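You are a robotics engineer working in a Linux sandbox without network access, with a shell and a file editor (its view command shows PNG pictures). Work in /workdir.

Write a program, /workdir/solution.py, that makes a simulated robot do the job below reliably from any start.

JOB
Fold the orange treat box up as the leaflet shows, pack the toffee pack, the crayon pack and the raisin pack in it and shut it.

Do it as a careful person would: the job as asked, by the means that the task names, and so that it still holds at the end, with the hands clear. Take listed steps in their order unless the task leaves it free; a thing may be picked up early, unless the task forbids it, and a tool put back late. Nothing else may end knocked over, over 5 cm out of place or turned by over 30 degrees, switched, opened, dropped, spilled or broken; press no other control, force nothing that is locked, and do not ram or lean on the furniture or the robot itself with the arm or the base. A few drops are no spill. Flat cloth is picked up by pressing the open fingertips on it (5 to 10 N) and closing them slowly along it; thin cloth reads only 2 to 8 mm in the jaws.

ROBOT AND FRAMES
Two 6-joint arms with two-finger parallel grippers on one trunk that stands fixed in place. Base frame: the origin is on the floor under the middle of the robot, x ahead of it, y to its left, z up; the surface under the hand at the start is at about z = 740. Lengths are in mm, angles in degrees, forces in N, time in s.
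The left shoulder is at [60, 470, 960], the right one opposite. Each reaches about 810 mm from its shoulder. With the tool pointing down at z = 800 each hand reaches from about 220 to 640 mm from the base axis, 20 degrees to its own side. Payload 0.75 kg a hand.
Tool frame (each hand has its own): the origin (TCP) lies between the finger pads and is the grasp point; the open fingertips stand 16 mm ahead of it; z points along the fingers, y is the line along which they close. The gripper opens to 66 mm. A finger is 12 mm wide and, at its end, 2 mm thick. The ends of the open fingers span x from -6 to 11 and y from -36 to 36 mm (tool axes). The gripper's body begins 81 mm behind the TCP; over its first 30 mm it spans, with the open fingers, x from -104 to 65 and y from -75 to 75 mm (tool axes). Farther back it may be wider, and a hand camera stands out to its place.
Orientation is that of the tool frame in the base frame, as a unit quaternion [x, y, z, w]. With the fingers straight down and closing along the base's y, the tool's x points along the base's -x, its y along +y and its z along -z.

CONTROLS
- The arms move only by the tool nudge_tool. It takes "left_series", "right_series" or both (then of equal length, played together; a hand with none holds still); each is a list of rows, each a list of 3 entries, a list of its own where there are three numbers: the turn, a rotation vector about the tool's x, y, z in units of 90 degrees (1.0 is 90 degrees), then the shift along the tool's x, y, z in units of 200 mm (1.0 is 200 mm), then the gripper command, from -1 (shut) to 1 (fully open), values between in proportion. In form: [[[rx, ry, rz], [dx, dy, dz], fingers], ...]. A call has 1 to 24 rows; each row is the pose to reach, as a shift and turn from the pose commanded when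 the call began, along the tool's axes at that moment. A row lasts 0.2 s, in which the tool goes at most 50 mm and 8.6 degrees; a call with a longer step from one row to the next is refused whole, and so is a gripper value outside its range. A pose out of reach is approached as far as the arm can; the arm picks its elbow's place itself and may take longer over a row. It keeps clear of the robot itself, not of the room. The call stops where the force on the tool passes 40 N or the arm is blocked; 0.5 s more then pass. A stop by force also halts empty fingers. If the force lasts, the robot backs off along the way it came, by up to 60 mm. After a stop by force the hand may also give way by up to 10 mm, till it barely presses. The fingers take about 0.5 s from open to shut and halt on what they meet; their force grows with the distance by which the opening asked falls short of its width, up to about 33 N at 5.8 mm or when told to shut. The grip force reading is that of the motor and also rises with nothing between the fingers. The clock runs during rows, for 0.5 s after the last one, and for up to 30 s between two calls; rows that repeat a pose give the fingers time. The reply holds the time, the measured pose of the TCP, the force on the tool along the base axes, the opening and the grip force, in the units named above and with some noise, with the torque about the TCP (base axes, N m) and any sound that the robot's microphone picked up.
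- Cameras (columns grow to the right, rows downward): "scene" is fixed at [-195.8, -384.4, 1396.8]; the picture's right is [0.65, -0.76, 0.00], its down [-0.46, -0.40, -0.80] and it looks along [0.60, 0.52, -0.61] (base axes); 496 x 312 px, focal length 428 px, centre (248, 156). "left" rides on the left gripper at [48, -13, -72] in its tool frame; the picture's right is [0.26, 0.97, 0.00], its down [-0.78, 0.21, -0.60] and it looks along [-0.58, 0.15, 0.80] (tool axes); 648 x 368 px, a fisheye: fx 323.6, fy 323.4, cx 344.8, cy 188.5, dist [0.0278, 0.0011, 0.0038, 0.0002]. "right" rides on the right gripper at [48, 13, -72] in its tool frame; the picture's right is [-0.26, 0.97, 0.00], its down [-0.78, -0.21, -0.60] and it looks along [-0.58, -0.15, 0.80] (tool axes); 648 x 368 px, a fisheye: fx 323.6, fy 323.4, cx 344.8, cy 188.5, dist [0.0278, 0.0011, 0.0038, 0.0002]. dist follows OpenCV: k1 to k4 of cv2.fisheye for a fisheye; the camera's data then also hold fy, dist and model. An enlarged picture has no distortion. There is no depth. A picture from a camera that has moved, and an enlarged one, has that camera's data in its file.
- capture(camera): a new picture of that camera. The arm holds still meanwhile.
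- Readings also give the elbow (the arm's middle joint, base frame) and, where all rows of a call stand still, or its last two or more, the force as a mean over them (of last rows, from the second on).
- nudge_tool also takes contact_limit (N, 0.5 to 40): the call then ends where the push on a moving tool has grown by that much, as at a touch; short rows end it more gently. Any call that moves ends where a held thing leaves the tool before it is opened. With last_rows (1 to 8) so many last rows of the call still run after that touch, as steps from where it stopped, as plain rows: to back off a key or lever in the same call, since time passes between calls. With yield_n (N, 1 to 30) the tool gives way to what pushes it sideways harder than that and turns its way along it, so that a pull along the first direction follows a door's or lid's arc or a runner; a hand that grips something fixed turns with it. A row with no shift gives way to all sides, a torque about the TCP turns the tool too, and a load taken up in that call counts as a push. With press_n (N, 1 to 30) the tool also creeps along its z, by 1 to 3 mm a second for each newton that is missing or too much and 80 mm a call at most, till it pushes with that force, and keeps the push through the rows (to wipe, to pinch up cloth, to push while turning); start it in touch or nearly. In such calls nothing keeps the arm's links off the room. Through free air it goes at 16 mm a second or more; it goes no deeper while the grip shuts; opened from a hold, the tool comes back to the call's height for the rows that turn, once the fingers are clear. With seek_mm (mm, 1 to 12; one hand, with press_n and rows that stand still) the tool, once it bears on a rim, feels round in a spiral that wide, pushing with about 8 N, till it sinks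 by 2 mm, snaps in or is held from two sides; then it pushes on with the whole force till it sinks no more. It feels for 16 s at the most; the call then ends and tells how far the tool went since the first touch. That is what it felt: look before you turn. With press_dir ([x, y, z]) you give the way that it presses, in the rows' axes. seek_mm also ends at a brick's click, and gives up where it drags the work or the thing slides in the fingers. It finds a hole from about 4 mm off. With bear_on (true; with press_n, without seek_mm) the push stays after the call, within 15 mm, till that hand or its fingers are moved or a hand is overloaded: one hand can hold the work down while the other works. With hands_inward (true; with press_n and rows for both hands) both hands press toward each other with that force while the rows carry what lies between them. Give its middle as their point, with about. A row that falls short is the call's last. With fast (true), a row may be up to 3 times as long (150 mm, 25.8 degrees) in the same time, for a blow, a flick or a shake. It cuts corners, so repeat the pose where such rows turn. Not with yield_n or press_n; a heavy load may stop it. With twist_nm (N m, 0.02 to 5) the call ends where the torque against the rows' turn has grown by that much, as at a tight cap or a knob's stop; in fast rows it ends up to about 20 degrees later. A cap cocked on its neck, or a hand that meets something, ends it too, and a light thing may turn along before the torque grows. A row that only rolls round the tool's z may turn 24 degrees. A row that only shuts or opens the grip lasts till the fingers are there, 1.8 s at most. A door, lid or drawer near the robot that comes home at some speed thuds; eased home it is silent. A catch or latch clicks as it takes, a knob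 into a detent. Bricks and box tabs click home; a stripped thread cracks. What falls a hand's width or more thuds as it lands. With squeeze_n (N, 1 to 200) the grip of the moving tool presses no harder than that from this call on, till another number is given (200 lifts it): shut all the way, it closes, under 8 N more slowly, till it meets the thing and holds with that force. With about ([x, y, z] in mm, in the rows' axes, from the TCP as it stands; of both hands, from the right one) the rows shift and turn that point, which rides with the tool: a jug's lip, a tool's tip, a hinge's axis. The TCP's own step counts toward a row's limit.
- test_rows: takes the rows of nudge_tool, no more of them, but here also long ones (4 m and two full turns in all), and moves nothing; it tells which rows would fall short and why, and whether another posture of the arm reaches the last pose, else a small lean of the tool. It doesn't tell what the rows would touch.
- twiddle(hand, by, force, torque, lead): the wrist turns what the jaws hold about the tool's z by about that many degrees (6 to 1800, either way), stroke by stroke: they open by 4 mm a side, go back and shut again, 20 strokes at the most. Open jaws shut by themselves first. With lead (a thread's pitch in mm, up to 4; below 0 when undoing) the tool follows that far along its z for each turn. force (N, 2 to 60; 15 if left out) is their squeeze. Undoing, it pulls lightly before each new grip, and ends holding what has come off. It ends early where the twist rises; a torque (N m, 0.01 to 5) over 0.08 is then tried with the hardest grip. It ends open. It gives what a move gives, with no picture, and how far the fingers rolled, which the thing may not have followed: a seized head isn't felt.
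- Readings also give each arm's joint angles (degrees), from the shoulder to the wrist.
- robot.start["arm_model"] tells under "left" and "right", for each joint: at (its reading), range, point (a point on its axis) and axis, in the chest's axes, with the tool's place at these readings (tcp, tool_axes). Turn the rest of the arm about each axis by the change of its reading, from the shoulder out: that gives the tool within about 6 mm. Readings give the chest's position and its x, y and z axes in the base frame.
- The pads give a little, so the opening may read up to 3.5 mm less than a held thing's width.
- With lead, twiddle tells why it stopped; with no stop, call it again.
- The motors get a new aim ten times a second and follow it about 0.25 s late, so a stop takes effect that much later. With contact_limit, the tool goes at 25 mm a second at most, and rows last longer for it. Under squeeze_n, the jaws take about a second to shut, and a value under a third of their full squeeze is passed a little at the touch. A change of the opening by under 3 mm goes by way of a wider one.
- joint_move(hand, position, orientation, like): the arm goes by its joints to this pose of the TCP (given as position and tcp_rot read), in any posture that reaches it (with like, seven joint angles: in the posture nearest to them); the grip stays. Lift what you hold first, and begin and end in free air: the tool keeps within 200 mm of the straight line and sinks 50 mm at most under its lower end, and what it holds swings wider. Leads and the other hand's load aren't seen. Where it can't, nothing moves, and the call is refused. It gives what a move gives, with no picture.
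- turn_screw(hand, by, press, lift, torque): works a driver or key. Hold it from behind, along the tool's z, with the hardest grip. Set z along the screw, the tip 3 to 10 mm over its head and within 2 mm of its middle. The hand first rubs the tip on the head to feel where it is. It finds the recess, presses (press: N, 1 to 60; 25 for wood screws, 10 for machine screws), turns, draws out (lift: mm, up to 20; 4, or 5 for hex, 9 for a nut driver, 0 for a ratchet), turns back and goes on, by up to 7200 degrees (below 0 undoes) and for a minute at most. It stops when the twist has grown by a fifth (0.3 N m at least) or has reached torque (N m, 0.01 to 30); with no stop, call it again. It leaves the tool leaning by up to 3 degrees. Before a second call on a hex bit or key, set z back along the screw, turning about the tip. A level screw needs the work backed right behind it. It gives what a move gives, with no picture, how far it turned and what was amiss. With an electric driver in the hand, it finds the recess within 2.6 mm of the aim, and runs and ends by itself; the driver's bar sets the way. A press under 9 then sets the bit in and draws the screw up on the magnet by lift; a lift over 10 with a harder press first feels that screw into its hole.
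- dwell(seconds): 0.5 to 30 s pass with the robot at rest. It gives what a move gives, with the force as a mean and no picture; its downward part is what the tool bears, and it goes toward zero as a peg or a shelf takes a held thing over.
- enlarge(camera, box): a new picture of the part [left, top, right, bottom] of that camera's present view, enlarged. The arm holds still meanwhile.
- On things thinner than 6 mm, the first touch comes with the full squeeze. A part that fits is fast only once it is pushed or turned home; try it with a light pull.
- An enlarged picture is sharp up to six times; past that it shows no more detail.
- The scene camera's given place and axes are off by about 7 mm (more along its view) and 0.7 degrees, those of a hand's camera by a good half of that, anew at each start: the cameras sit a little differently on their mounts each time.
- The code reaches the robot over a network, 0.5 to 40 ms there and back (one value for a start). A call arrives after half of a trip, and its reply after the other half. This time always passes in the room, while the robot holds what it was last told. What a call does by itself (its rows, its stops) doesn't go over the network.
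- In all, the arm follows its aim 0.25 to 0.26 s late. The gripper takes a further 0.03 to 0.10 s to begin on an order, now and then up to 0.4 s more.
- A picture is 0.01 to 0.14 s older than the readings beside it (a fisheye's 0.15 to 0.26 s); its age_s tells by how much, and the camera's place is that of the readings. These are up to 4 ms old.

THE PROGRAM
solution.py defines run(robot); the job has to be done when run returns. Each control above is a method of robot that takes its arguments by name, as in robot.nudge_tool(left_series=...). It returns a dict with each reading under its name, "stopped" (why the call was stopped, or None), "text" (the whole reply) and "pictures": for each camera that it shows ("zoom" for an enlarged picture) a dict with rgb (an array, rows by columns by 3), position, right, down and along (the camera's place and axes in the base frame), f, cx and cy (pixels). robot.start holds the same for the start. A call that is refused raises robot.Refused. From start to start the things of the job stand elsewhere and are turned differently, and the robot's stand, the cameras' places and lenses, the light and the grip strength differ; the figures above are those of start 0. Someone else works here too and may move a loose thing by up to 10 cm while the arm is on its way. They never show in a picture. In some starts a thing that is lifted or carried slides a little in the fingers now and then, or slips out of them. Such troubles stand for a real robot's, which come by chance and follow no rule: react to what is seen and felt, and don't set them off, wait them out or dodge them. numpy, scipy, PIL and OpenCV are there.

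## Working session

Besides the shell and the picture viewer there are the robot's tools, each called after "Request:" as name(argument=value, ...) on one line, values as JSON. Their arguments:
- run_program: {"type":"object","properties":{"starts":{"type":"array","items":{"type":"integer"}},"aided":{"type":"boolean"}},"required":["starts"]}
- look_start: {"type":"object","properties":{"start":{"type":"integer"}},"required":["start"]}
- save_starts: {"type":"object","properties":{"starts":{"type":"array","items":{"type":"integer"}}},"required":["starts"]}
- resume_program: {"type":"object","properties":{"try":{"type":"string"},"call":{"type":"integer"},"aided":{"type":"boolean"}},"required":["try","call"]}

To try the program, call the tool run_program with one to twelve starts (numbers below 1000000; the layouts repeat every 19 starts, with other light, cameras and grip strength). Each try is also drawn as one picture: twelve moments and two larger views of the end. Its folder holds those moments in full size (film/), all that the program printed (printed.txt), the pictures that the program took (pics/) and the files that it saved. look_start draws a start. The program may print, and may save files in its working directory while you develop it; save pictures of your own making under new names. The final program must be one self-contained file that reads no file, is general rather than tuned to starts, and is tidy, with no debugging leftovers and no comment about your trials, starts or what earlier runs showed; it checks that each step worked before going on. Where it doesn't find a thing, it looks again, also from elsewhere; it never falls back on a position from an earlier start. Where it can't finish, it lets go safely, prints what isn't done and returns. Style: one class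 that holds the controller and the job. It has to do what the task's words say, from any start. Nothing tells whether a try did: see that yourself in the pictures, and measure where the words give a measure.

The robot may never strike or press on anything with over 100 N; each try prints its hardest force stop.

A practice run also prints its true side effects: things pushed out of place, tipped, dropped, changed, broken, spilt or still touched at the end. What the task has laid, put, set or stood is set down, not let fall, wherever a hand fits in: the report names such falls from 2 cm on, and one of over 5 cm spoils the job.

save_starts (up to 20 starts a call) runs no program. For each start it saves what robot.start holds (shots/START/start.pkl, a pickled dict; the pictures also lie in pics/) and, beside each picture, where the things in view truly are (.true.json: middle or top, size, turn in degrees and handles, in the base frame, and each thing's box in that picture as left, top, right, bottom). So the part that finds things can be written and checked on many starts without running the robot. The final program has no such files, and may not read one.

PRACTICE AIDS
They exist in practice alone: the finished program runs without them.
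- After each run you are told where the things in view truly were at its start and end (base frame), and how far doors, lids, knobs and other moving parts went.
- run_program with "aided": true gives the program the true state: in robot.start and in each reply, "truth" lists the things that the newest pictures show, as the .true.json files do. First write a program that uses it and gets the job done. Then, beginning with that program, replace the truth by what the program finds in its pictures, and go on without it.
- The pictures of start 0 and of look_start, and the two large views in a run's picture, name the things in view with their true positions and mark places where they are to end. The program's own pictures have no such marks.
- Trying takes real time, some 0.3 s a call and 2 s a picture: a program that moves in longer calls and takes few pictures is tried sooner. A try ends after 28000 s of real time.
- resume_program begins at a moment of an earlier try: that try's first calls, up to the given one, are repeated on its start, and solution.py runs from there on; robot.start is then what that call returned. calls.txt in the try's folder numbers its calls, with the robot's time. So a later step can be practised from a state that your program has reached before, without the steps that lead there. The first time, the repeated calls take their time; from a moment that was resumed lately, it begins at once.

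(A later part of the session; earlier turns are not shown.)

```bash
cd /workdir && ls && wc -l src/* dev.py des.py && cat b
```

```text
__pycache__
b
core0.py
core1.py
des.py
dev.py
ex
geo.py
kin.py
kin0.py
last
lib.py
mock.py
mont.py
pics
plot.py
pnp5.pkl
pnp6.pkl
runs
shots
solution.py
src
start0
t.py
t2.py
v
vis0.py
  137 src/a_head.py
   54 src/b_box.py
  170 src/m_ctrl.py
  265 dev.py
   71 des.py
  697 total
#!/bin/bash
cd /workdir; cat src/*.py dev.py $1 > solution.py; python3 -m py_compile solution.py
```

```bash
cd /workdir && cat src/a_head.py src/b_box.py src/m_ctrl.py
```

```text
"""Folds the roll-end treat box, packs three small packs into it and shuts it."""
from types import SimpleNamespace

import cv2
import numpy as np
from scipy import ndimage
from scipy.spatial.transform import Rotation

HANDS = ("left", "right")
TABLE = 740.0
TIP = np.array([3.5, 0.0, 16.0])
FULL = 66.0
JOINTS = [0, 1, 3, 4, 5, 6]
JOINT_LOW = np.radians([-170, -100, 10, -172, -100, -173])
JOINT_HIGH = np.radians([170, 68, 174, 172, 122, 173])
# How far each joint trails its command after turning backward (row 0) and forward (row 1).
JOINT_LAG = np.radians([[0.16, 1.4, 0.6, 0.1, 0.25, 0.15], [-0.15, -0.6, -0.35, -0.25, -0.25, -0.1]])
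JOINT_STIFFNESS = np.array([40.0, 230.0, 190.0, 9.0, 33.0, 9.0])
# The hand behind its fingers, as (lowest corner, highest corner) in tool axes.
HAND_BLOCKS = np.array([
    [[-20, -75, -100], [22, 75, -73]], [[-40, -25, -135], [12, 25, -98]], [[-113, -22, -138], [-38, 22, -92]],
    [[20, -24, -92], [63, 24, -68]], [[-42, -42, -225], [42, 42, -135]]], float)
UP = np.array([0.0, 0.0, 1.0])


class GiveUp(Exception):
    """A step of the job could not be done."""


def unit(v):
    v = np.asarray(v, float)
    return v / np.linalg.norm(v, axis=-1, keepdims=True)


def rot(v):
    """Rotation matrix of a rotation vector in radians."""
    angle = np.sqrt(v[0] ** 2 + v[1] ** 2 + v[2] ** 2)
    if angle < 1e-12:
        return np.eye(3)
    x, y, z = np.asarray(v) / angle
    k = np.array([[0, -z, y], [z, 0, -x], [-y, x, 0]])
    return np.eye(3) + np.sin(angle) * k + (1 - np.cos(angle)) * k @ k


def rotvec(matrix):
    return Rotation.from_matrix(matrix).as_rotvec()


def turn(axis, degrees):
    return rot(unit(axis) * np.radians(degrees))


def heading(degrees):
    return np.array([np.cos(np.radians(degrees)), np.sin(np.radians(degrees)), 0.0])


def attitude(facing, lean=0.0, toward=0.0):
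    """Tool axes: fingers down, hand camera facing that way, then fingers leant toward a heading."""
    down = np.diag([-1.0, 1.0, -1.0])
    return turn(heading(toward - 90), lean) @ turn(UP, facing) @ down


def make_arm(start, hand):
    model, chest = start["arm_model"][hand], np.array(start["chest position"])
    rest = np.radians(model["at"])[JOINTS]
    return SimpleNamespace(
        rest=rest, points=np.array(model["point"])[JOINTS] + chest, axes=unit(np.array(model["axis"])[JOINTS]),
        tcp=np.array(model["tcp"]) + chest, frame=Rotation.from_matrix(np.array(model["tool_axes"]).T).as_matrix(),
        offset=np.zeros(6), mount=np.zeros(6), lag=JOINT_LAG.copy(),
        sent=rest.copy(), goal=rest.copy(), read=rest.copy(), width=FULL, push=np.zeros(3),
        lead=np.zeros(6))


def forward(arm, q):
    """Pose of the TCP at joint angles q, with the joints' points and axes."""
    frame, shift, points, axes = np.eye(3), np.zeros(3), [], []
    for axis, point, angle in zip(arm.axes, arm.points, q - arm.rest):
        points.append(frame @ point + shift)
        axes.append(frame @ axis)
        step = rot(axis * angle)
        shift = shift + frame @ (point - step @ point)
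        frame = frame @ step
    return frame @ arm.tcp + shift, frame @ arm.frame, np.array(points), np.array(axes)


def inverse(arm, place, frame, q):
    """Joint angles near q for a pose of the TCP, or None."""
    q = q.copy()
    for _ in range(40):
        p, r, points, axes = forward(arm, q)
        miss = np.r_[place - p, rotvec(frame @ r.T)]
        if np.abs(miss[:3]).max() < 0.01 and np.abs(miss[3:]).max() < 1e-4:
            return q
        step = np.linalg.lstsq(np.vstack([np.cross(axes, p - points).T, axes.T]), miss, rcond=None)[0]
        q += step * min(1.0, 0.3 / np.abs(step).max())
    return None


def deflection(arm, q, force):
    """How far the joints must be commanded beyond q for the fingertips to push with a force."""
    place, frame, points, axes = forward(arm, q + arm.offset)
    return np.cross(axes, place + frame @ TIP - points) @ force / 1000 / JOINT_STIFFNESS


def hand_blocks(width):
    """The hand with its fingers at an opening, as blocks in tool axes."""
    slices = [(-5, 11, 0, 7, 4, 16), (-11, 14, 1, 13, -12, 4), (-18, 18, 2, 19, -28, -12), (-27, 28, 4, 27, -73, -28)]
    fingers = [[[x0, min(ys), z0], [x1, max(ys), z1]] for x0, x1, y0, y1, z0, z1 in slices for side in (-1, 1)
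               for ys in [(side * (width / 2 + y0), side * (width / 2 + y1))]]
    return np.r_[HAND_BLOCKS, fingers]


def block_points(blocks, spacing=14.0):
    """Points along the edges of blocks."""
    points = []
    for low, high in blocks:
        grid = np.stack(np.meshgrid(*(np.linspace(a, b, 2 + int((b - a) / spacing)) for a, b in zip(low, high))), -1)
        points.append(grid[((grid == low) | (grid == high)).sum(-1) >= 2])
    return np.concatenate(points)


def gap_to_blocks(points, blocks):
    beyond = np.maximum(blocks[:, 0] - points[:, None], points[:, None] - blocks[:, 1])
    return (np.linalg.norm(beyond.clip(0), axis=-1) + beyond.max(-1).clip(None, 0)).min()


def arm_gap(arms, angles, widths):
    """The least distance between the two hands and forearms."""
    shapes = []
    for hand in HANDS:
        place, frame, joints, _ = forward(arms[hand], angles[hand])
        blocks = hand_blocks(widths[hand])
        forearm = joints[4] + np.linspace(0, 1, 12)[:, None] * (joints[2] - joints[4])
        shapes.append((place, frame, blocks, block_points(blocks) @ frame.T + place, forearm))
    return min(min(gap_to_blocks((other[3] - place) @ frame, blocks),
                   gap_to_blocks((other[4] - place) @ frame, blocks) - 35)
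               for (place, frame, blocks, _, _), other in zip(shapes, shapes[::-1]))
# The box's own frame: origin under the middle of its floor, x toward the lid, y to the left, z up.
CARD = 3.0


def both_sides(half):
    return half + [(x, -y) for x, y in half[::-1]]


def box_panels():
    """Each panel of the flat blank: its parent, a point of its crease, the way out from there, its outline."""
    panels = {
        "floor": (None, (0, 0), (1, 0), both_sides([(-51.5, 83.2), (51.5, 83.2)])),
        "front": ("floor", (-51.5, 0), (-1, 0),
                  both_sides([(-89.5, 0.5), (-91, 5.5), (-95, 9.3), (-100, 10.7), (-100, 81.7), (-51.5, 81.7)])),
        "back": ("floor", (51.5, 0), (1, 0), both_sides([(51.5, 81.7), (100.5, 81.7)])),
        "lid": ("back", (100.5, 0), (1, 0), both_sides([(100.5, 73), (200.6, 73)])),
        "tuck": ("lid", (200.6, 0), (1, 0),
                 both_sides([(200.6, 68.2), (221, 68.2), (229, 67.5), (236, 63), (241, 56), (242.7, 46)]))}
    ear = [(98.5, 80), (96.5, 104), (81, 128.3), (57.5, 128.3), (54, 124.5), (54, 80)]
    for side, sign in zip(HANDS, (1, -1)):
        for name, parent, crease, outline in (
                ("back ear", "back", 80, ear), ("front ear", "front", 80, [(-x, y) for x, y in ear]),
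                ("outer", "floor", 83.2, [(-52.7, 83.2), (-52.7, 132.2), (52.7, 132.2), (52.7, 83.2)]),
                ("top", side + " outer", 132.2, [(-52.7, 132.2), (-52.7, 134), (-48.7, 134), (-48.7, 139),
                                                 (48.7, 139), (48.7, 134), (52.7, 134), (52.7, 132.2)]),
                ("inner", side + " top", 139, [(-48.7, 139), (-45.8, 187.5), (-9.7, 187.5), (-8, 190.5),
                                               (8, 190.5), (9.7, 187.5), (45.8, 187.5), (48.7, 139)]),
                ("wing", "lid", 72, [(102.5, 72), (104, 79), (109, 86), (118, 95), (130, 104), (145, 112.6),
                                     (179, 112.6), (194, 73.5), (194, 72)])):
            panels[side + " " + name] = (parent, (0, sign * crease), (0, sign), [(x, sign * y) for x, y in outline])
    return {name: SimpleNamespace(parent=parent, crease=np.r_[crease, CARD / 2], axis=np.cross(np.r_[out, 0.0], UP),
                                  outline=np.array(outline, float))
            for name, (parent, crease, out, outline) in panels.items()}


PANELS = box_panels()


def folded(angles):
    """For each panel, the turn and the shift that take points of the flat blank to where these folds put them."""
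    places = {None: (np.eye(3), np.zeros(3))}
    for name, panel in PANELS.items():
        frame, shift = places[panel.parent]
        step = rot(panel.axis * np.radians(angles.get(name, 0.0)))
        places[name] = frame @ step, shift + frame @ (panel.crease - step @ panel.crease)
    return places


def on_panel(angles, name, point):
    """Where a point of the flat blank is, on a panel folded by these angles."""
    frame, shift = folded(angles)[name]
    return frame @ np.asarray(point, float) + shift




class BoxPacker:
    """Drives both arms and does the job."""

    def __init__(self, robot):
        self.robot = robot
        self.reply = robot.start
        self.arms = {hand: make_arm(robot.start, hand) for hand in HANDS}
        self.origin, self.axes = np.zeros(3), np.eye(3)
        self.options = {}

    # ------------------------------------------------------------------ arms

    def pose(self, hand, aimed=False):
        """Where the middle of the fingertips is (or is aimed), and the tool axes, in the base frame."""
        arm = self.arms[hand]
        place, frame = forward(arm, (arm.goal if aimed else arm.read) + arm.offset)[:2]
        return place + frame @ TIP, frame

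    def joints_for(self, hand, tip, frame, near=None):
        """Joint readings that put the fingertips at a pose, or None where it is out of reach."""
        arm = self.arms[hand]
        q = inverse(arm, tip - frame @ TIP, frame, (arm.goal if near is None else near) + arm.offset)
        if q is None or np.any(q - arm.offset < JOINT_LOW) or np.any(q - arm.offset > JOINT_HIGH):
            return None
        return q - arm.offset

    def take_reply(self, reply):
        self.reply = reply
        for hand, arm in self.arms.items():
            angles = np.radians(reply[hand + "_joint angles"])[JOINTS]
            frame = Rotation.from_quat(reply[hand + "_tcp_rot"]).as_matrix()
            q = inverse(arm, np.array(reply[hand + "_position"]), frame, angles)
            arm.read = angles if q is None else q

    def send(self, tracks):
        """Plays, for each hand, an equally long list of (joint command, opening)."""
        count = len(next(iter(tracks.values())))
        before = {hand: self.arms[hand].sent for hand in tracks}
        rows = []
        for k in range(count):
            parts = 1
            for hand, track in tracks.items():
                a, b = (forward(self.arms[hand], q) for q in (before[hand], track[k][0]))
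                size = max(np.linalg.norm(a[0] - b[0]) / 46, np.linalg.norm(rotvec(a[1].T @ b[1])) / 0.14)
                parts = max(parts, int(np.ceil(size)))
            for part in range(1, parts + 1):
                rows.append({hand: (before[hand] + (track[k][0] - before[hand]) * part / parts, track[k][1])
                             for hand, track in tracks.items()})
            before = {hand: track[k][0] for hand, track in tracks.items()}
        for first in range(0, len(rows), 24):
            batch, series = rows[first:first + 24], {}
            for hand in tracks:
                arm = self.arms[hand]
                p0, r0 = forward(arm, arm.sent)[:2]
                series[hand + "_series"] = [
                    [(rotvec(r0.T @ r) / (np.pi / 2)).tolist(), (r0.T @ (p - p0) / 200).tolist(), 2 * width / FULL - 1]
                    for (p, r, _, _), width in ((forward(arm, row[hand][0]), row[hand][1]) for row in batch)]
            self.take_reply(self.robot.nudge_tool(**series, **self.options))
            self.options = {}
            cut = bool(self.reply["stopped"]) or "out of reach" in self.reply["text"]
            for hand in tracks:
                arm = self.arms[hand]
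                arm.sent, arm.width = batch[-1][hand]
                if cut:
                    arm.sent, arm.goal = arm.read - arm.lag.mean(0), arm.read.copy()
            if cut:
                raise GiveUp("a move was cut short: %s" % (self.reply["stopped"] or "out of reach"))

    def follow(self, paths, hold=0, free=True):
        """Follows lists of (joint readings, opening), leading each joint by what friction holds it back."""
        count = max(len(path) for path in paths.values()) + hold
        tracks, runs = {}, {}
        for hand, path in paths.items():
            arm = self.arms[hand]
            at, command, run, track = arm.read.copy(), arm.sent - arm.lead, np.zeros(6), []
            for k in range(count):
                q, width = path[min(k, len(path) - 1)]
                step = q - at
                moves = np.abs(step) > np.radians(0.03)
                command = np.where(moves, q - np.where(step > 0, arm.lag[1], arm.lag[0]), command)
                run = np.where(moves, np.where(run * step > 0, run + step, step), run)
                at = np.where(moves, q, at)
                arm.lead = deflection(arm, q, arm.push) if arm.push.any() else np.zeros(6)
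                track.append((command + arm.lead, width))
            arm.goal, tracks[hand], runs[hand] = path[-1][0], track, run
        self.send(tracks)
        if free and hold:
            for hand, run in runs.items():
                arm = self.arms[hand]
                for j in np.flatnonzero(np.abs(run) > np.radians(0.1)):
                    side = int(run[j] > 0)
                    arm.lag[side, j] += 0.6 * (arm.read[j] - arm.sent[j] - arm.lag[side, j])

    def plan(self, hand, poses, step=8.0):
        """Joint path along straight lines through poses (tip, frame, opening) of the base frame."""
        arm = self.arms[hand]
        tip, frame = self.pose(hand, aimed=True)
        q, width, path = arm.goal, arm.width, []
        for to_tip, to_frame, to_width in poses:
            to_width = width if to_width is None else to_width
            twist = rotvec(frame.T @ to_frame)
            parts = int(max(1, np.ceil(np.linalg.norm(to_tip - tip) / step),
                            np.ceil(np.degrees(np.linalg.norm(twist)) / min(7.0, step / 2))))
            for t in np.arange(1, parts + 1) / parts:
                q = self.joints_for(hand, tip + (to_tip - tip) * t, frame @ rot(twist * t), q)
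                if q is None:
                    raise GiveUp("the %s hand cannot reach %s" % (hand, np.round(to_tip)))
                path.append((q, width + (to_width - width) * t))
            tip, frame, width = to_tip, to_frame, to_width
        return path

    def settle(self, hands, within=0.8, tries=3):
        """Corrects hands in free air until their fingertips are where they are aimed."""
        for _ in range(tries):
            late = [hand for hand in hands
                    if np.linalg.norm(self.pose(hand)[0] - self.pose(hand, aimed=True)[0]) > within]
            if not late:
                return
            self.follow({hand: [(self.arms[hand].goal, self.arms[hand].width)] for hand in late}, hold=1)

    def posture(self, hand, tip, frame):
        """Joint readings for a pose with the wrist not flipped, or None."""
        arm = self.arms[hand]
        for roll, twist in ((0, 0), (1.4, 0), (-1.4, 0), (0, 2), (0, -2), (1.4, 2), (1.4, -2), (-1.4, 2), (-1.4, -2)):
            q = inverse(arm, tip - frame @ TIP, frame, np.array([arm.rest[0], 0.6, 1.6, roll, 1.0, twist]))
            if q is not None:
                q = (q - arm.offset + np.pi) % (2 * np.pi) - np.pi
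                if q[4] > 0 and np.all(q > JOINT_LOW) and np.all(q < JOINT_HIGH):
                    return q
        return None

    def travel(self, hand, point, frame, width=None):
        """Goes by the joints, through free air, to a pose of the box's frame."""
        arm = self.arms[hand]
        q = self.posture(hand, self.to_base(point), self.axes @ frame)
        if q is None:
            raise GiveUp("the %s hand cannot reach %s" % (hand, np.round(self.to_base(point))))
        parts = 1 + int(np.abs(q - arm.goal).max() / 0.13)
        width = arm.width if width is None else width
        self.follow({hand: [(arm.goal + (q - arm.goal) * (k + 1) / parts, width) for k in range(parts)]})

    def press(self, hand, force):
        """Bears down on what the fingertips touch, without sliding, until the hand is moved again."""
        arm = self.arms[hand]
        lead = deflection(arm, arm.read, -force * UP)
        slack = (arm.lag[0] - arm.lag[1]) / 2
        command = arm.read - arm.lag.mean(0) + lead + np.clip(lead, -slack, slack)
        arm.goal = arm.read.copy()
        self.send({hand: [(arm.sent + (command - arm.sent) * t, arm.width) for t in (0.5, 1.0)]})

    def to_base(self, point):
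        return self.origin + self.axes @ np.asarray(point, float)

    def to_box(self, point):
        return (np.asarray(point, float) - self.origin) @ self.axes

    def go(self, step=8.0, hold=0, free=False, exact=False, **routes):
        """Moves hands together through waypoints (point, frame, opening) given in the box's frame."""
        paths = {}
        for hand, route in routes.items():
            frame, poses = self.pose(hand, aimed=True)[1], []
            for point, *more in route:
                frame = self.axes @ more[0] if more and more[0] is not None else frame
                poses.append((self.to_base(point), frame, more[1] if len(more) > 1 else None))
            paths[hand] = self.plan(hand, poses, step)
        self.follow(paths, hold=max(hold, int(exact)), free=free or exact)
        if exact:
            self.settle(list(routes))
```

```bash
cd /workdir && cat dev.py && cat ex/e22.py
```

```text
import pickle, os, copy
np.set_printoptions(precision=1, suppress=True, linewidth=200)
SHORT={'front wall':'F','back wall':'B','lid':'LID','tuck flap':'TK','left front ear':'lfe','right front ear':'rfe','left back ear':'lbe','right back ear':'rbe','left outer wall':'lo','left wall top':'lt','left inner wall':'li','right outer wall':'ro','right wall top':'rt','right inner wall':'ri','left lid wing':'lw','right lid wing':'rw'}
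class Spy:
    def __init__(s, robot): s.r=robot; s.n=0; s.start=robot.start; s.Refused=robot.Refused; s.truth=robot.start.get('truth'); s.T={}; s.note(robot.start)
    def note(s,r):
        if r.get('truth'):
            s.truth=r['truth']
            for t in r['truth']: s.T[t['name']]=t
    def __getattr__(s,k):
        f=getattr(s.r,k)
        def g(**kw):
            r=f(**kw); s.n+=1; s.note(r)
            odd=[l for l in r['text'].split('\n') if not l.startswith(('t:','left_','right_','chest','taken','left joints allow','right joints allow','truth'))]
            if odd and k!='enlarge': print('   !',s.n,' | '.join(odd)[:200])
            return r
        return g
class Dev(BoxPacker):
    def __init__(s, robot, state=None):
        spy=Spy(robot)
        if state:
            d=pickle.load(open(state,'rb')); spy.n=d.pop('n'); s.__dict__.update(d); s.robot=spy
            if type(robot).__name__=='Mock': robot.sync(s)
        else: super().__init__(spy)
    def mark(s,name):
        d={k:v for k,v in s.__dict__.items() if k!='robot'}; d['n']=s.robot.n; d.setdefault('scene',s.robot.start.get('pictures',{}).get('scene'))
        pickle.dump(d,open(name+'.pkl','wb')); print('MARK',name,'call',s.robot.n,'t',s.reply['t'])
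    def true_box(s):
        b=s.robot.T['orange treat box']; s.origin=np.array([b['centre'][0],b['centre'][1],TABLE]); s.axes=turn(UP,b['yaw']+90)
    def cal5(s):
        s.arms['left'].offset=np.radians([-2.65,-0.68,0.64,6.6,0.58,-1.16]); s.arms['right'].offset=np.radians([.18,-.16,.23,.32,-.86,-2.93])
        s.arms['left'].mount=np.array([6.22,.09,-1.58,.003,-.005,0]); s.arms['right'].mount=np.array([-4.84,-4.71,9.6,.003,.002,0])
    def say(s,tag='',hands=HANDS):
        o='%d %s'%(s.robot.n,tag)
        for h in hands:
            p=s.to_box(s.pose(h)[0]); o+=' %s%s e%s'%(h[0].upper(),p,p-s.to_box(s.pose(h,True)[0]))
        T={t['name']:t for t in s.robot.truth or []}
        b=T.get('orange treat box')
        if b: o+=' box%s %.0f t%s'%(s.to_box(b['centre']).round(),b['yaw']+90-np.degrees(np.arctan2(s.axes[1,0],s.axes[0,0])),b['tilt'])
        o+=' '+' '.join('%s=%.0f'%(v,T['orange treat box '+k]['now']) for k,v in SHORT.items() if 'orange treat box '+k in T and abs(T['orange treat box '+k]['now'])>2.5)
        for k,nm,e in (('back wall','back ear',1),('front wall','front ear',-1),('lid','lid wing',1)):
            if 'orange treat box '+k in T: continue
            for sd,sg in (('left',1),('right',-1)):
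                t=T.get('orange treat box %s %s'%(sd,nm))
                if t:
                    a=np.array(t['axis'])@s.axes*sg*e; v=np.degrees(np.arctan2(a[2],a[0]*e))
                    if abs(v)>1.5: o+=' %s~%.0f'%(SHORT[k],v)
                    break
        print(o)
    def shot(s,r=150,at=(30,0,30)):
        p=getattr(s,'scene',None) or s.robot.start['pictures']['scene']
        s.scene=p; d=s.to_base(at)-p['position']; z=d@p['along']; u=p['cx']+p['f']*(d@p['right'])/z; v=p['cy']+p['f']*(d@p['down'])/z; w=p['f']*r/z
        s.robot.enlarge(camera='scene',box=[int(max(0,u-w*1.4)),int(max(0,v-w*.88)),int(min(496,u+w*1.4)),int(min(312,v+w*.88))])
    def probe(s,h,tip,frame,n=24):
        a=s.arms[h]; p0,r0=forward(a,a.sent)[:2]; p=np.array(tip,float)-frame@TIP
        if type(s.robot.r).__name__=='Mock': return
        rows=[[(rotvec(r0.T@frame)*k/n/(np.pi/2)).tolist(),(r0.T@(p-p0)*k/n/200).tolist(),1] for k in range(1,n+1)]
        print('probe from',p0+r0@TIP,'to',tip,s.robot.r.test_rows(**{h+'_series':rows})['text'][:170].replace('\n',' ')); s.robot.n+=1
def fin(p,R,w=66):
    y=R[:,1]*np.sign(R[2,1]); return np.array(p,float)+y*w/2
MOCK=lambda c: type(c.robot.r).__name__=='Mock'
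def pin(a,out,facing,tilt,w,g=None):
    R=attitude(facing,tilt,out); d=heading(out)*np.cos(np.radians(tilt))+UP*np.sin(np.radians(tilt))
    return (np.array(a,float)+d*w/2,R,w if g is None else g)
def rep(c,t,h): c.say(t+' F%s w%.1f'%(np.round(c.reply[h+'_wrist_force']).astype(int),c.reply[h+'_grip_width']),[h])
def pinch(c,h,xy,out,facing,push=12,sq=8,top=45):
    a=lambda z:(xy[0],xy[1],z); G=lambda *r,**k:c.go(**k,**{h:list(r)})
    G(pin(a(60),out,facing,-2.6,66),pin(a(10),out,facing,-2.6,66),step=30,exact=True)
    G(pin(a(3),out,facing,-2.6,66),step=3,hold=1); G(pin(a(3),out,facing,-2.6,60),step=3,hold=1)
    c.arms[h].push=-push*UP*(not MOCK(c)); G(pin(a(3.5),out,facing,-2.6,60),step=3)
    c.options=dict(squeeze_n=sq); G(pin(a(3.5),out,facing,-2.6,57,40),step=6,hold=1); rep(c,'squeeze',h)
    G(*[pin(a(3.5+t/25),out,facing,t,57.5-t*t/420,36) for t in np.linspace(0,top,10)],step=12); rep(c,'tilted',h)
    c.arms[h].push=np.zeros(3); w=57.5-top*top/420
    G(pin(a(9),out,facing,top,w,36),pin(a(12),out,facing,top,66,66),step=6,hold=1)
    G(pin(a(60),out,facing,top*.6,66,66),step=20); rep(c,'away',h)
def arc(hinge,out,r,deg,off=0):
    a=np.radians(deg); u=heading(out)*np.cos(a)+UP*np.sin(a); n=heading(out)*np.sin(a)-UP*np.cos(a)
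    return np.array(hinge,float)+u*r+n*off
def drag(c,h,goal,th,at=(0,20),force=10):
    G=lambda *r,**k:c.go(**k,**{h:list(r)}); A=attitude(0)
    G(((*at,60),A,66),((*at,10),),step=30,exact=True); G(((*at,4),),step=3,hold=1)
    c.arms[h].push=-force*UP*(not MOCK(c)); G(((*at,3),),step=3); rep(c,"pressed",h)
    p=c.to_box(c.pose(h)[0]); p[2]=3
    c.origin=np.array([*goal,TABLE]); c.axes=turn(UP,th)
    G((p,A),step=6,hold=1); rep(c,'dragged',h)
    c.arms[h].push=np.zeros(3); G((p+[0,0,4],),(p+[0,0,50],),step=10); rep(c,'up',h)
    if not MOCK(c): c.true_box()
def hold(c,h,xy,A,force=12,via=(),w=66):
    G=lambda *r,**k:c.go(**k,**{h:list(r)})
    G(*via,((*xy,70),A,w),((*xy,11),),step=30,exact=True); G(((*xy,4),),step=3,hold=1); c.press(h,force)
def unhold(c,h,up=70):
    p=c.to_box(c.pose(h)[0]); c.go(step=15,**{h:[(p+[0,0,6],),(p+[0,0,up],)]})
def wallpath(P,out,lo,hi,r=37):
    return [(arc(P,out,48,a)-[0,0,12] if a<=70 else arc(P,out,r,a,3),) for a in list(np.arange(lo,hi,8))+[hi]]
def pinch2(c,h,edge,out,facing,push=15,sq=10,top=40):
    xy=np.array(edge)-heading(out)[:2]*61.5
    a=lambda z:(xy[0],xy[1],z); G=lambda *r,**k:c.go(**k,**{h:list(r)})
    G(pin(a(60),out,facing,-2.6,66),pin(a(10),out,facing,-2.6,66),step=30,exact=True)
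    G(pin(a(3),out,facing,-2.6,66),step=3,hold=1); G(pin(a(3),out,facing,-2.6,57),step=2,hold=1); rep(c,'closed',h)
    c.arms[h].push=-push*UP*(not MOCK(c)); G(pin(a(3.5),out,facing,-2.6,57),step=3)
    c.options=dict(squeeze_n=sq); G(pin(a(3.5),out,facing,-2.6,55,40),step=6,hold=1); rep(c,'squeeze',h)
    w0=55 if MOCK(c) else c.reply[h+'_grip_width']
    G(*[pin(a(3.5+t/25),out,facing,t,w0-t*t/450,40) for t in np.linspace(0,top,10)],step=12,hold=3); rep(c,'tilted',h)
    c.arms[h].push=np.zeros(3); w=w0-top*top/450
    G(pin(a(8),out,facing,top,w,40),pin(a(10),out,facing,top,66,66),step=6,hold=1)
    G(pin(a(60),out,facing,top*.6,66,66),step=20); rep(c,'away',h)
def fork(e,sg,phi,L=48,az=0,s0=25,u0=29,back=12,up=1):
    """tip point and frame for holding the ear of wall e on side sg."""
    p=np.radians(phi); Lr=np.radians(L); a=np.radians(az)
    h=np.array([e*np.cos(p),0,np.sin(p)]); n=np.array([-e*np.sin(p),0,np.cos(p)]); Y=np.array([0,sg,0.])
    d=(-Y*np.cos(a)+np.array([np.sin(a),0,0]))*np.sin(Lr)-UP*np.cos(Lr); b=np.arctan((d@n)/(d@Y))
    u=Y*np.cos(b)+n*np.sin(b); m=-Y*np.sin(b)+n*np.cos(b)
    x=np.cross(m,d)
    if x@h*up>0: x,m=-x,-m
    return np.array([e*51.5,sg*80,1.5])+s0*h+u0*u+d*back, np.c_[x,m,d]
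def crank(c,e,top=170,h='left'):
    fk=lambda a:fork(e,1,a,np.interp(a,(0,60,120,170),(45,38,38,45)),np.interp(a,(60,140),(0,-14*(e<0))),up=-1)
    p,A=fk(0)
    if e<0: c.go(step=30,left=[((20,130,130),)])
    c.go(step=30,left=[((p[0],125,100),A,16),((p[0],134,50),)])
    c.go(step=20,exact=True,left=[((p[0],134,16),)])
    c.go(step=4,hold=1,left=[(p+[0,17,3],),(p+[0,2,4],)]); rep(c,'in',h)
    c.options=dict(squeeze_n=200); c.go(step=5,hold=2,left=[(p+[0,0,2],A,0)]); rep(c,'grip',h)
    for lo,hi in ((10,60),(70,120),(130,top)):
        c.go(step=14,hold=1,left=[fk(a) for a in np.arange(lo,hi+1,5)]); rep(c,'to %d'%hi,h)
    c.go(step=14,hold=1,left=[fk(a) for a in range(140,79,-10)])
    p,A=fk(80); c.go(step=10,hold=3,left=[(p,A,30)])
    c.go(step=15,left=[(p+[0,4,10],),(p+[12*(e>0),22,70],),(p+[18*(e>0),28,110],)]); rep(c,'off',h)
def ang(c,k,d):
    t=c.robot.T.get('orange treat box '+{v:k for k,v in SHORT.items()}[k]); return d if MOCK(c) or not t else t['now']
def ear(c,e,sg,phi,top=170,r=33,s=11):
    h=HANDS[sg<0]; G=lambda *r,**k:c.go(**k,**{h:list(r)})
    A=attitude(*{(1,1):(178,44,-56),(-1,1):(167,41,-104),(1,-1):(-21,28,32),(-1,-1):(-38,24,94)}[e,sg])
    p=np.radians(phi); hh=np.array([e*np.cos(p),0,np.sin(p)]); n=np.array([-e*np.sin(p),0,np.cos(p)]); Y=np.array([0,sg,0.])
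    def P(a,more=0):
        a=np.radians(a); u=Y*np.cos(a)+n*np.sin(a); o=Y*np.sin(a)-n*np.cos(a)
        q=np.array([e*51.5,sg*80,1.5])+s*hh+r*u+o*(1.5+5.5*abs(o@A[:,0])+2*abs(o@A[:,1])+more); q[2]=max(q[2],16); return q
    q=P(0,26); c.travel(h,(e*30,sg*155,110),A,0); G((q*[1,0,0]+[0,sg*160,50],),(q*[1,0,0]+[0,sg*145,20],),step=30,exact=True)
    G((q,),step=15)
    for lo,hi in ((0,90),(100,140),(150,top)):
        G(*[(P(a),) for a in range(lo,hi+1,10)],step=8,hold=1); rep(c,'ear %d'%hi,h)
    G(*[(P(a),) for a in range(160,59,-20)],step=12); G((P(60)+[0,sg*25,50],),(P(60)+[0,sg*30,100],),step=20); rep(c,'off',h)

def roll1(c,sg,edge=16):
    h=HANDS[sg<0]; G=lambda *r,**k:c.go(**k,**{h:list(r)}); A=attitude(0,30,0); Y=np.array([0,sg,0.]); w=60
    def B(y,z): return (np.array([0,sg*(y-w/2),z]),A,w)
    c.travel(h,(0,sg*150,110),A,w)
    ze=1.5+51.5*np.sin(np.radians(edge)); G(B(200,50),B(200,max(ze-8,7)),step=20,exact=True)
    a0=np.degrees(np.arctan2(ze-1.5,106))
    def E(a,over): a=np.radians(a); return B(83.2+106*np.cos(a)-over,1.5+106*np.sin(a)-8)
    G(E(a0,0),E(a0,8),step=4,hold=1); rep(c,'touch',h)
    for lo,hi in ((12,30),(36,60),(66,90)):
        G(*[E(a,8-a/12) for a in range(lo,hi+1,6)],step=12,hold=1); rep(c,'lift %d'%hi,h)
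def inner(sg,a1,a2,r,off=0):
    return on_panel({'left outer':a1,'left top':a2/2,'left inner':a2/2},'left inner',(0,139+r,-off))*[1,sg,1]
def roll2(c,sg):
    h=HANDS[sg<0]; G=lambda *r,**k:c.go(**k,**{h:list(r)}); Y=np.array([0,sg,0.]); w=60
    G(*[(inner(sg,90,a,np.interp(a,(0,90),(42,36)))-Y*(w/2+1)+UP*2.6*a/90,None,w) for a in range(10,91,10)],step=8,hold=1); rep(c,'over',h)
    p=inner(sg,90,90,36)+UP*2.6
    G(*[(p-Y*(v/2+1),None,v) for v in (45,30,15,0)],(p,None,0),step=8,hold=1); rep(c,'shut',h)
    def S(a,r=34,b=86):
        p=inner(sg,90,a,r)+UP*2.6; ya=p[1]*sg+(1 if a<150 else 0); return (np.array([0,sg*(ya+b)/2,p[2]]),None,b-ya)
    G(*[(p+Y*v/2,None,v) for v in (12,24,36,48)],step=8,hold=1); rep(c,'open',h)
    for lo,hi in ((100,130),(140,160),(170,180)):
        G(*[S(a,b=np.interp(a,(90,120),(92,86))) for a in range(lo,hi+1,10)],step=6,hold=1); rep(c,'roll %d'%hi,h)
    G((S(180)[0],None,0),hold=3); rep(c,'squeezed',h)
    G((S(180)[0],None,40),hold=3); rep(c,'let go',h)
    G((S(180)[0]+[-40,0,70],),step=15); rep(c,'off',h)
def roll3(c,sg):
    h=HANDS[sg<0]; G=lambda *r,**k:c.go(**k,**{h:list(r)})
    def S(ya,z,yb=None):
        yb=ya+46 if yb is None else yb; return (np.array([0,sg*(ya+yb)/2,z+2.6]),None,yb-ya)
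    G(S(0,82,60),step=10); G(S(30,105,90),S(90,115),S(170,105),step=20,hold=1); rep(c,'back',h)
    G(S(180,50),step=20); G(S(140,54),S(100,66),S(72,76),S(54,70,102),step=8,hold=1); rep(c,'up',h)
    G(S(46,58,100),S(44,42,98),step=6,hold=1); rep(c,'over',h)
    G(S(48,35,90),S(54,29,87),step=6,hold=1); rep(c,'roll',h)
    G(S(62,24,86),step=6,hold=1); rep(c,'roll',h)
    G(S(73,21,86),step=5,hold=1); rep(c,'roll',h)
    p=S(75,21,85)[0]
    G((p,None,0),hold=3); rep(c,'squeezed',h); c.mark('squeezed')
    G((p,None,40),hold=3); rep(c,'let go',h)
def wallin(c,e,top=88):
    h='left'; G=lambda *r,**k:c.go(**k,**{h:list(r)})
    A=attitude(170,42,-100); c.travel(h,(e*60,160,110),A,0)
    x=lambda a:e*(51.5+36/np.tan(np.radians(a))+7.5)
    G(((e*(120 if e>0 else 92),150,60),),((e*(120 if e>0 else 92),90,40),),step=25)
    G(((x(60),62,36),),((x(top),62,36),),step=8,hold=1); rep(c,'wall in',h)
    G(((e*80,75,40),),((e*(115 if e>0 else 85),130,70),),((e*(115 if e>0 else 85),160,110),),step=20); rep(c,'off',h)
def roll4(c,sg):
    h=HANDS[sg<0]; G=lambda *r,**k:c.go(**k,**{h:list(r)}); Y=np.array([0,sg,0.])
    def Bp(y,z): return (np.array([0,sg*(y-30),z+2.6]),None,60)
    G(Bp(70,88),Bp(56,74),Bp(50,58),step=8,hold=1); rep(c,'over',h)
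    G(Bp(56,74),Bp(75,90),Bp(110,112),step=12)
    def S(ya,z,yb=None):
        yb=ya+46 if yb is None else yb; return (np.array([0,sg*(ya+yb)/2,z+2.6]),None,yb-ya)
    G(S(80,118),S(160,112),step=20,hold=1); rep(c,'back',h)
    G(S(165,66),step=20); G(S(128,76),S(100,86),S(74,86),step=8,hold=1); rep(c,'up',h)
    G(S(60,74,108),S(54,58,104),step=6,hold=1); rep(c,'over',h)
    G(S(53,42,100),step=6,hold=1); rep(c,'roll',h)
    G(S(56,31,92),step=6,hold=1); rep(c,'roll',h)
    G(S(64,23,87),step=6,hold=1); rep(c,'roll',h)
    G(S(73,21,86),step=5,hold=1); rep(c,'roll',h)
    p=S(75,21,85)[0]
    G((p,None,0),hold=3); rep(c,'squeezed',h); c.mark('squeezed')
    G((p,None,40),hold=3); rep(c,'let go',h)
def wallin2(c,e,sg,top=88):
    h=HANDS[sg<0]; G=lambda *r,**k:c.go(**k,**{h:list(r)})
    if e>0:
        c.travel(h,(80,sg*165,130),attitude(0,38,-sg*85),0); x=lambda a:51.5+95/np.tan(np.radians(a))+7.5
        G(((125,sg*150,100),),((125,sg*88,90),),step=25); G(((x(top),sg*88,95),),step=10,hold=1); rep(c,'wall in',h)
        G(((100,sg*100,95),),((100,sg*150,120),),step=20)
    else:
        c.travel(h,(-70,sg*110,110),attitude(0,20,-sg*70),0); x=lambda a:-(51.5+36/np.tan(np.radians(a))+7.5)
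        G(((-92,sg*70,70),),((-92,sg*62,36),),step=25); G(((x(top),sg*62,36),),step=8,hold=1); rep(c,'wall in',h)
        G(((-85,sg*62,40),),((-85,sg*90,110),),step=20)
    rep(c,'off',h)
def lift(c,sg):
    h=HANDS[sg<0]; G=lambda *r,**k:c.go(**k,**{h:list(r)}); A=attitude(0,30,0); w=60
    def B(y,z): return (np.array([0,sg*(y-w/2),z]),A,w)
    c.travel(h,(0,sg*150,110),A,w)
    A=attitude(0,30,0); A=turn((1,0,0),-sg*6)@A
    B=lambda y,z:(np.array([0,sg*y,z])+A[:,1]*np.sign(A[1,1])*(-sg*w/2),A,w)
    G(B(198,50),B(198,10),step=20,exact=True); G(B(198,3.5),step=3,hold=1); rep(c,'down',h)
    G(B(190,3.5),B(180,3.5),step=3,hold=1); rep(c,'touch',h)
    def E(a,over): a=np.radians(a); return B(83.2+107*np.cos(a)-over,max(3.5,1.5+107*np.sin(a)-min(8,a*40)))
    for lo,hi in ((3,12),(15,30),(36,60),(66,90)):
        G(*[E(a,10-a/9) for a in range(lo,hi+1,3)],step=12,hold=1); rep(c,'lift %d'%hi,h)
def over(c,sg):
    h=HANDS[sg<0]; G=lambda *r,**k:c.go(**k,**{h:list(r)}); A=attitude(0,30,0)
    def Bp(y,z): return (np.array([0,sg*(y-30),z+2.6]),A,60)
    G(Bp(84,84),Bp(70,76),step=8,hold=1); rep(c,'over',h)
    G(Bp(58,64),Bp(53,52),step=8,hold=1); rep(c,'over',h)
    G(Bp(56,70),Bp(75,90),Bp(110,112),step=12)
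    G(Bp(140,118),Bp(215,112),step=20,hold=1); rep(c,'back',h)
def roll5(c,sg):
    h=HANDS[sg<0]; G=lambda *r,**k:c.go(**k,**{h:list(r)})
    def S(ya,z,yb=None):
        yb=ya+46 if yb is None else yb; return (np.array([0,sg*(ya+yb)/2,z+2.6]),attitude(0,30,0),yb-ya)
    G(S(165,100),S(165,62),step=20); G(S(135,70),S(105,80),S(76,80),step=8,hold=1); rep(c,'up',h)
    G(S(58,70,108),S(50,56,104),step=6,hold=1); rep(c,'over',h)
    G(S(48,40,98),step=6,hold=1); rep(c,'roll',h)
    G(S(52,28,90),step=6,hold=1); rep(c,'roll',h)
    G(S(62,20,87),step=6,hold=1); rep(c,'roll',h)
    G(S(73,17,86),step=5,hold=1); rep(c,'roll',h)
    p=S(75,17,85)[0]
    G((p,None,0),hold=3); rep(c,'squeezed',h); c.mark('squeezed')
    G((p,None,40),hold=3); rep(c,'let go',h)
def roll6(c,sg):
    h=HANDS[sg<0]; G=lambda *r,**k:c.go(**k,**{h:list(r)})
    def S(ya,z,yb=None):
        yb=ya+46 if yb is None else yb; return (np.array([0,sg*(ya+yb)/2,z+2.6]),attitude(0,30,0),yb-ya)
    def P(f,th): c.arms[h].push=c.axes@np.array([0,-sg*np.cos(np.radians(th)),-np.sin(np.radians(th))])*f*(not MOCK(c))
    G(S(165,100),S(165,62),step=20); G(S(135,70),S(105,80),S(76,80),step=8)
    P(4,70); G(S(58,70,108),S(48,56,104),step=6,hold=1); rep(c,'over',h)
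    P(5,105); G(S(45,42,104),step=6,hold=1); rep(c,'roll',h)
    P(5,120); G(S(47,32,102),step=6,hold=1); rep(c,'roll',h); c.mark('half')
    G(S(50,29,90),step=6,hold=1); rep(c,'roll',h)
    P(3,90); G(S(58,22,86),step=6,hold=1); rep(c,'roll',h)
    G(S(66,18,86),step=6,hold=1); rep(c,'roll',h)
    G(S(73,17,86),step=5,hold=1); rep(c,'roll',h)
    p=S(75,17,85)[0]
    G((p,None,0),hold=3); rep(c,'squeezed',h); c.mark('squeezed'); P(0,0)
    G((p,None,40),hold=3); rep(c,'let go',h)
def run(robot):
    c=Dev(robot,state='/workdir/runs/040_start5/over.pkl')
    roll6(c,-1); c.shot(110,(0,-40,30))
```

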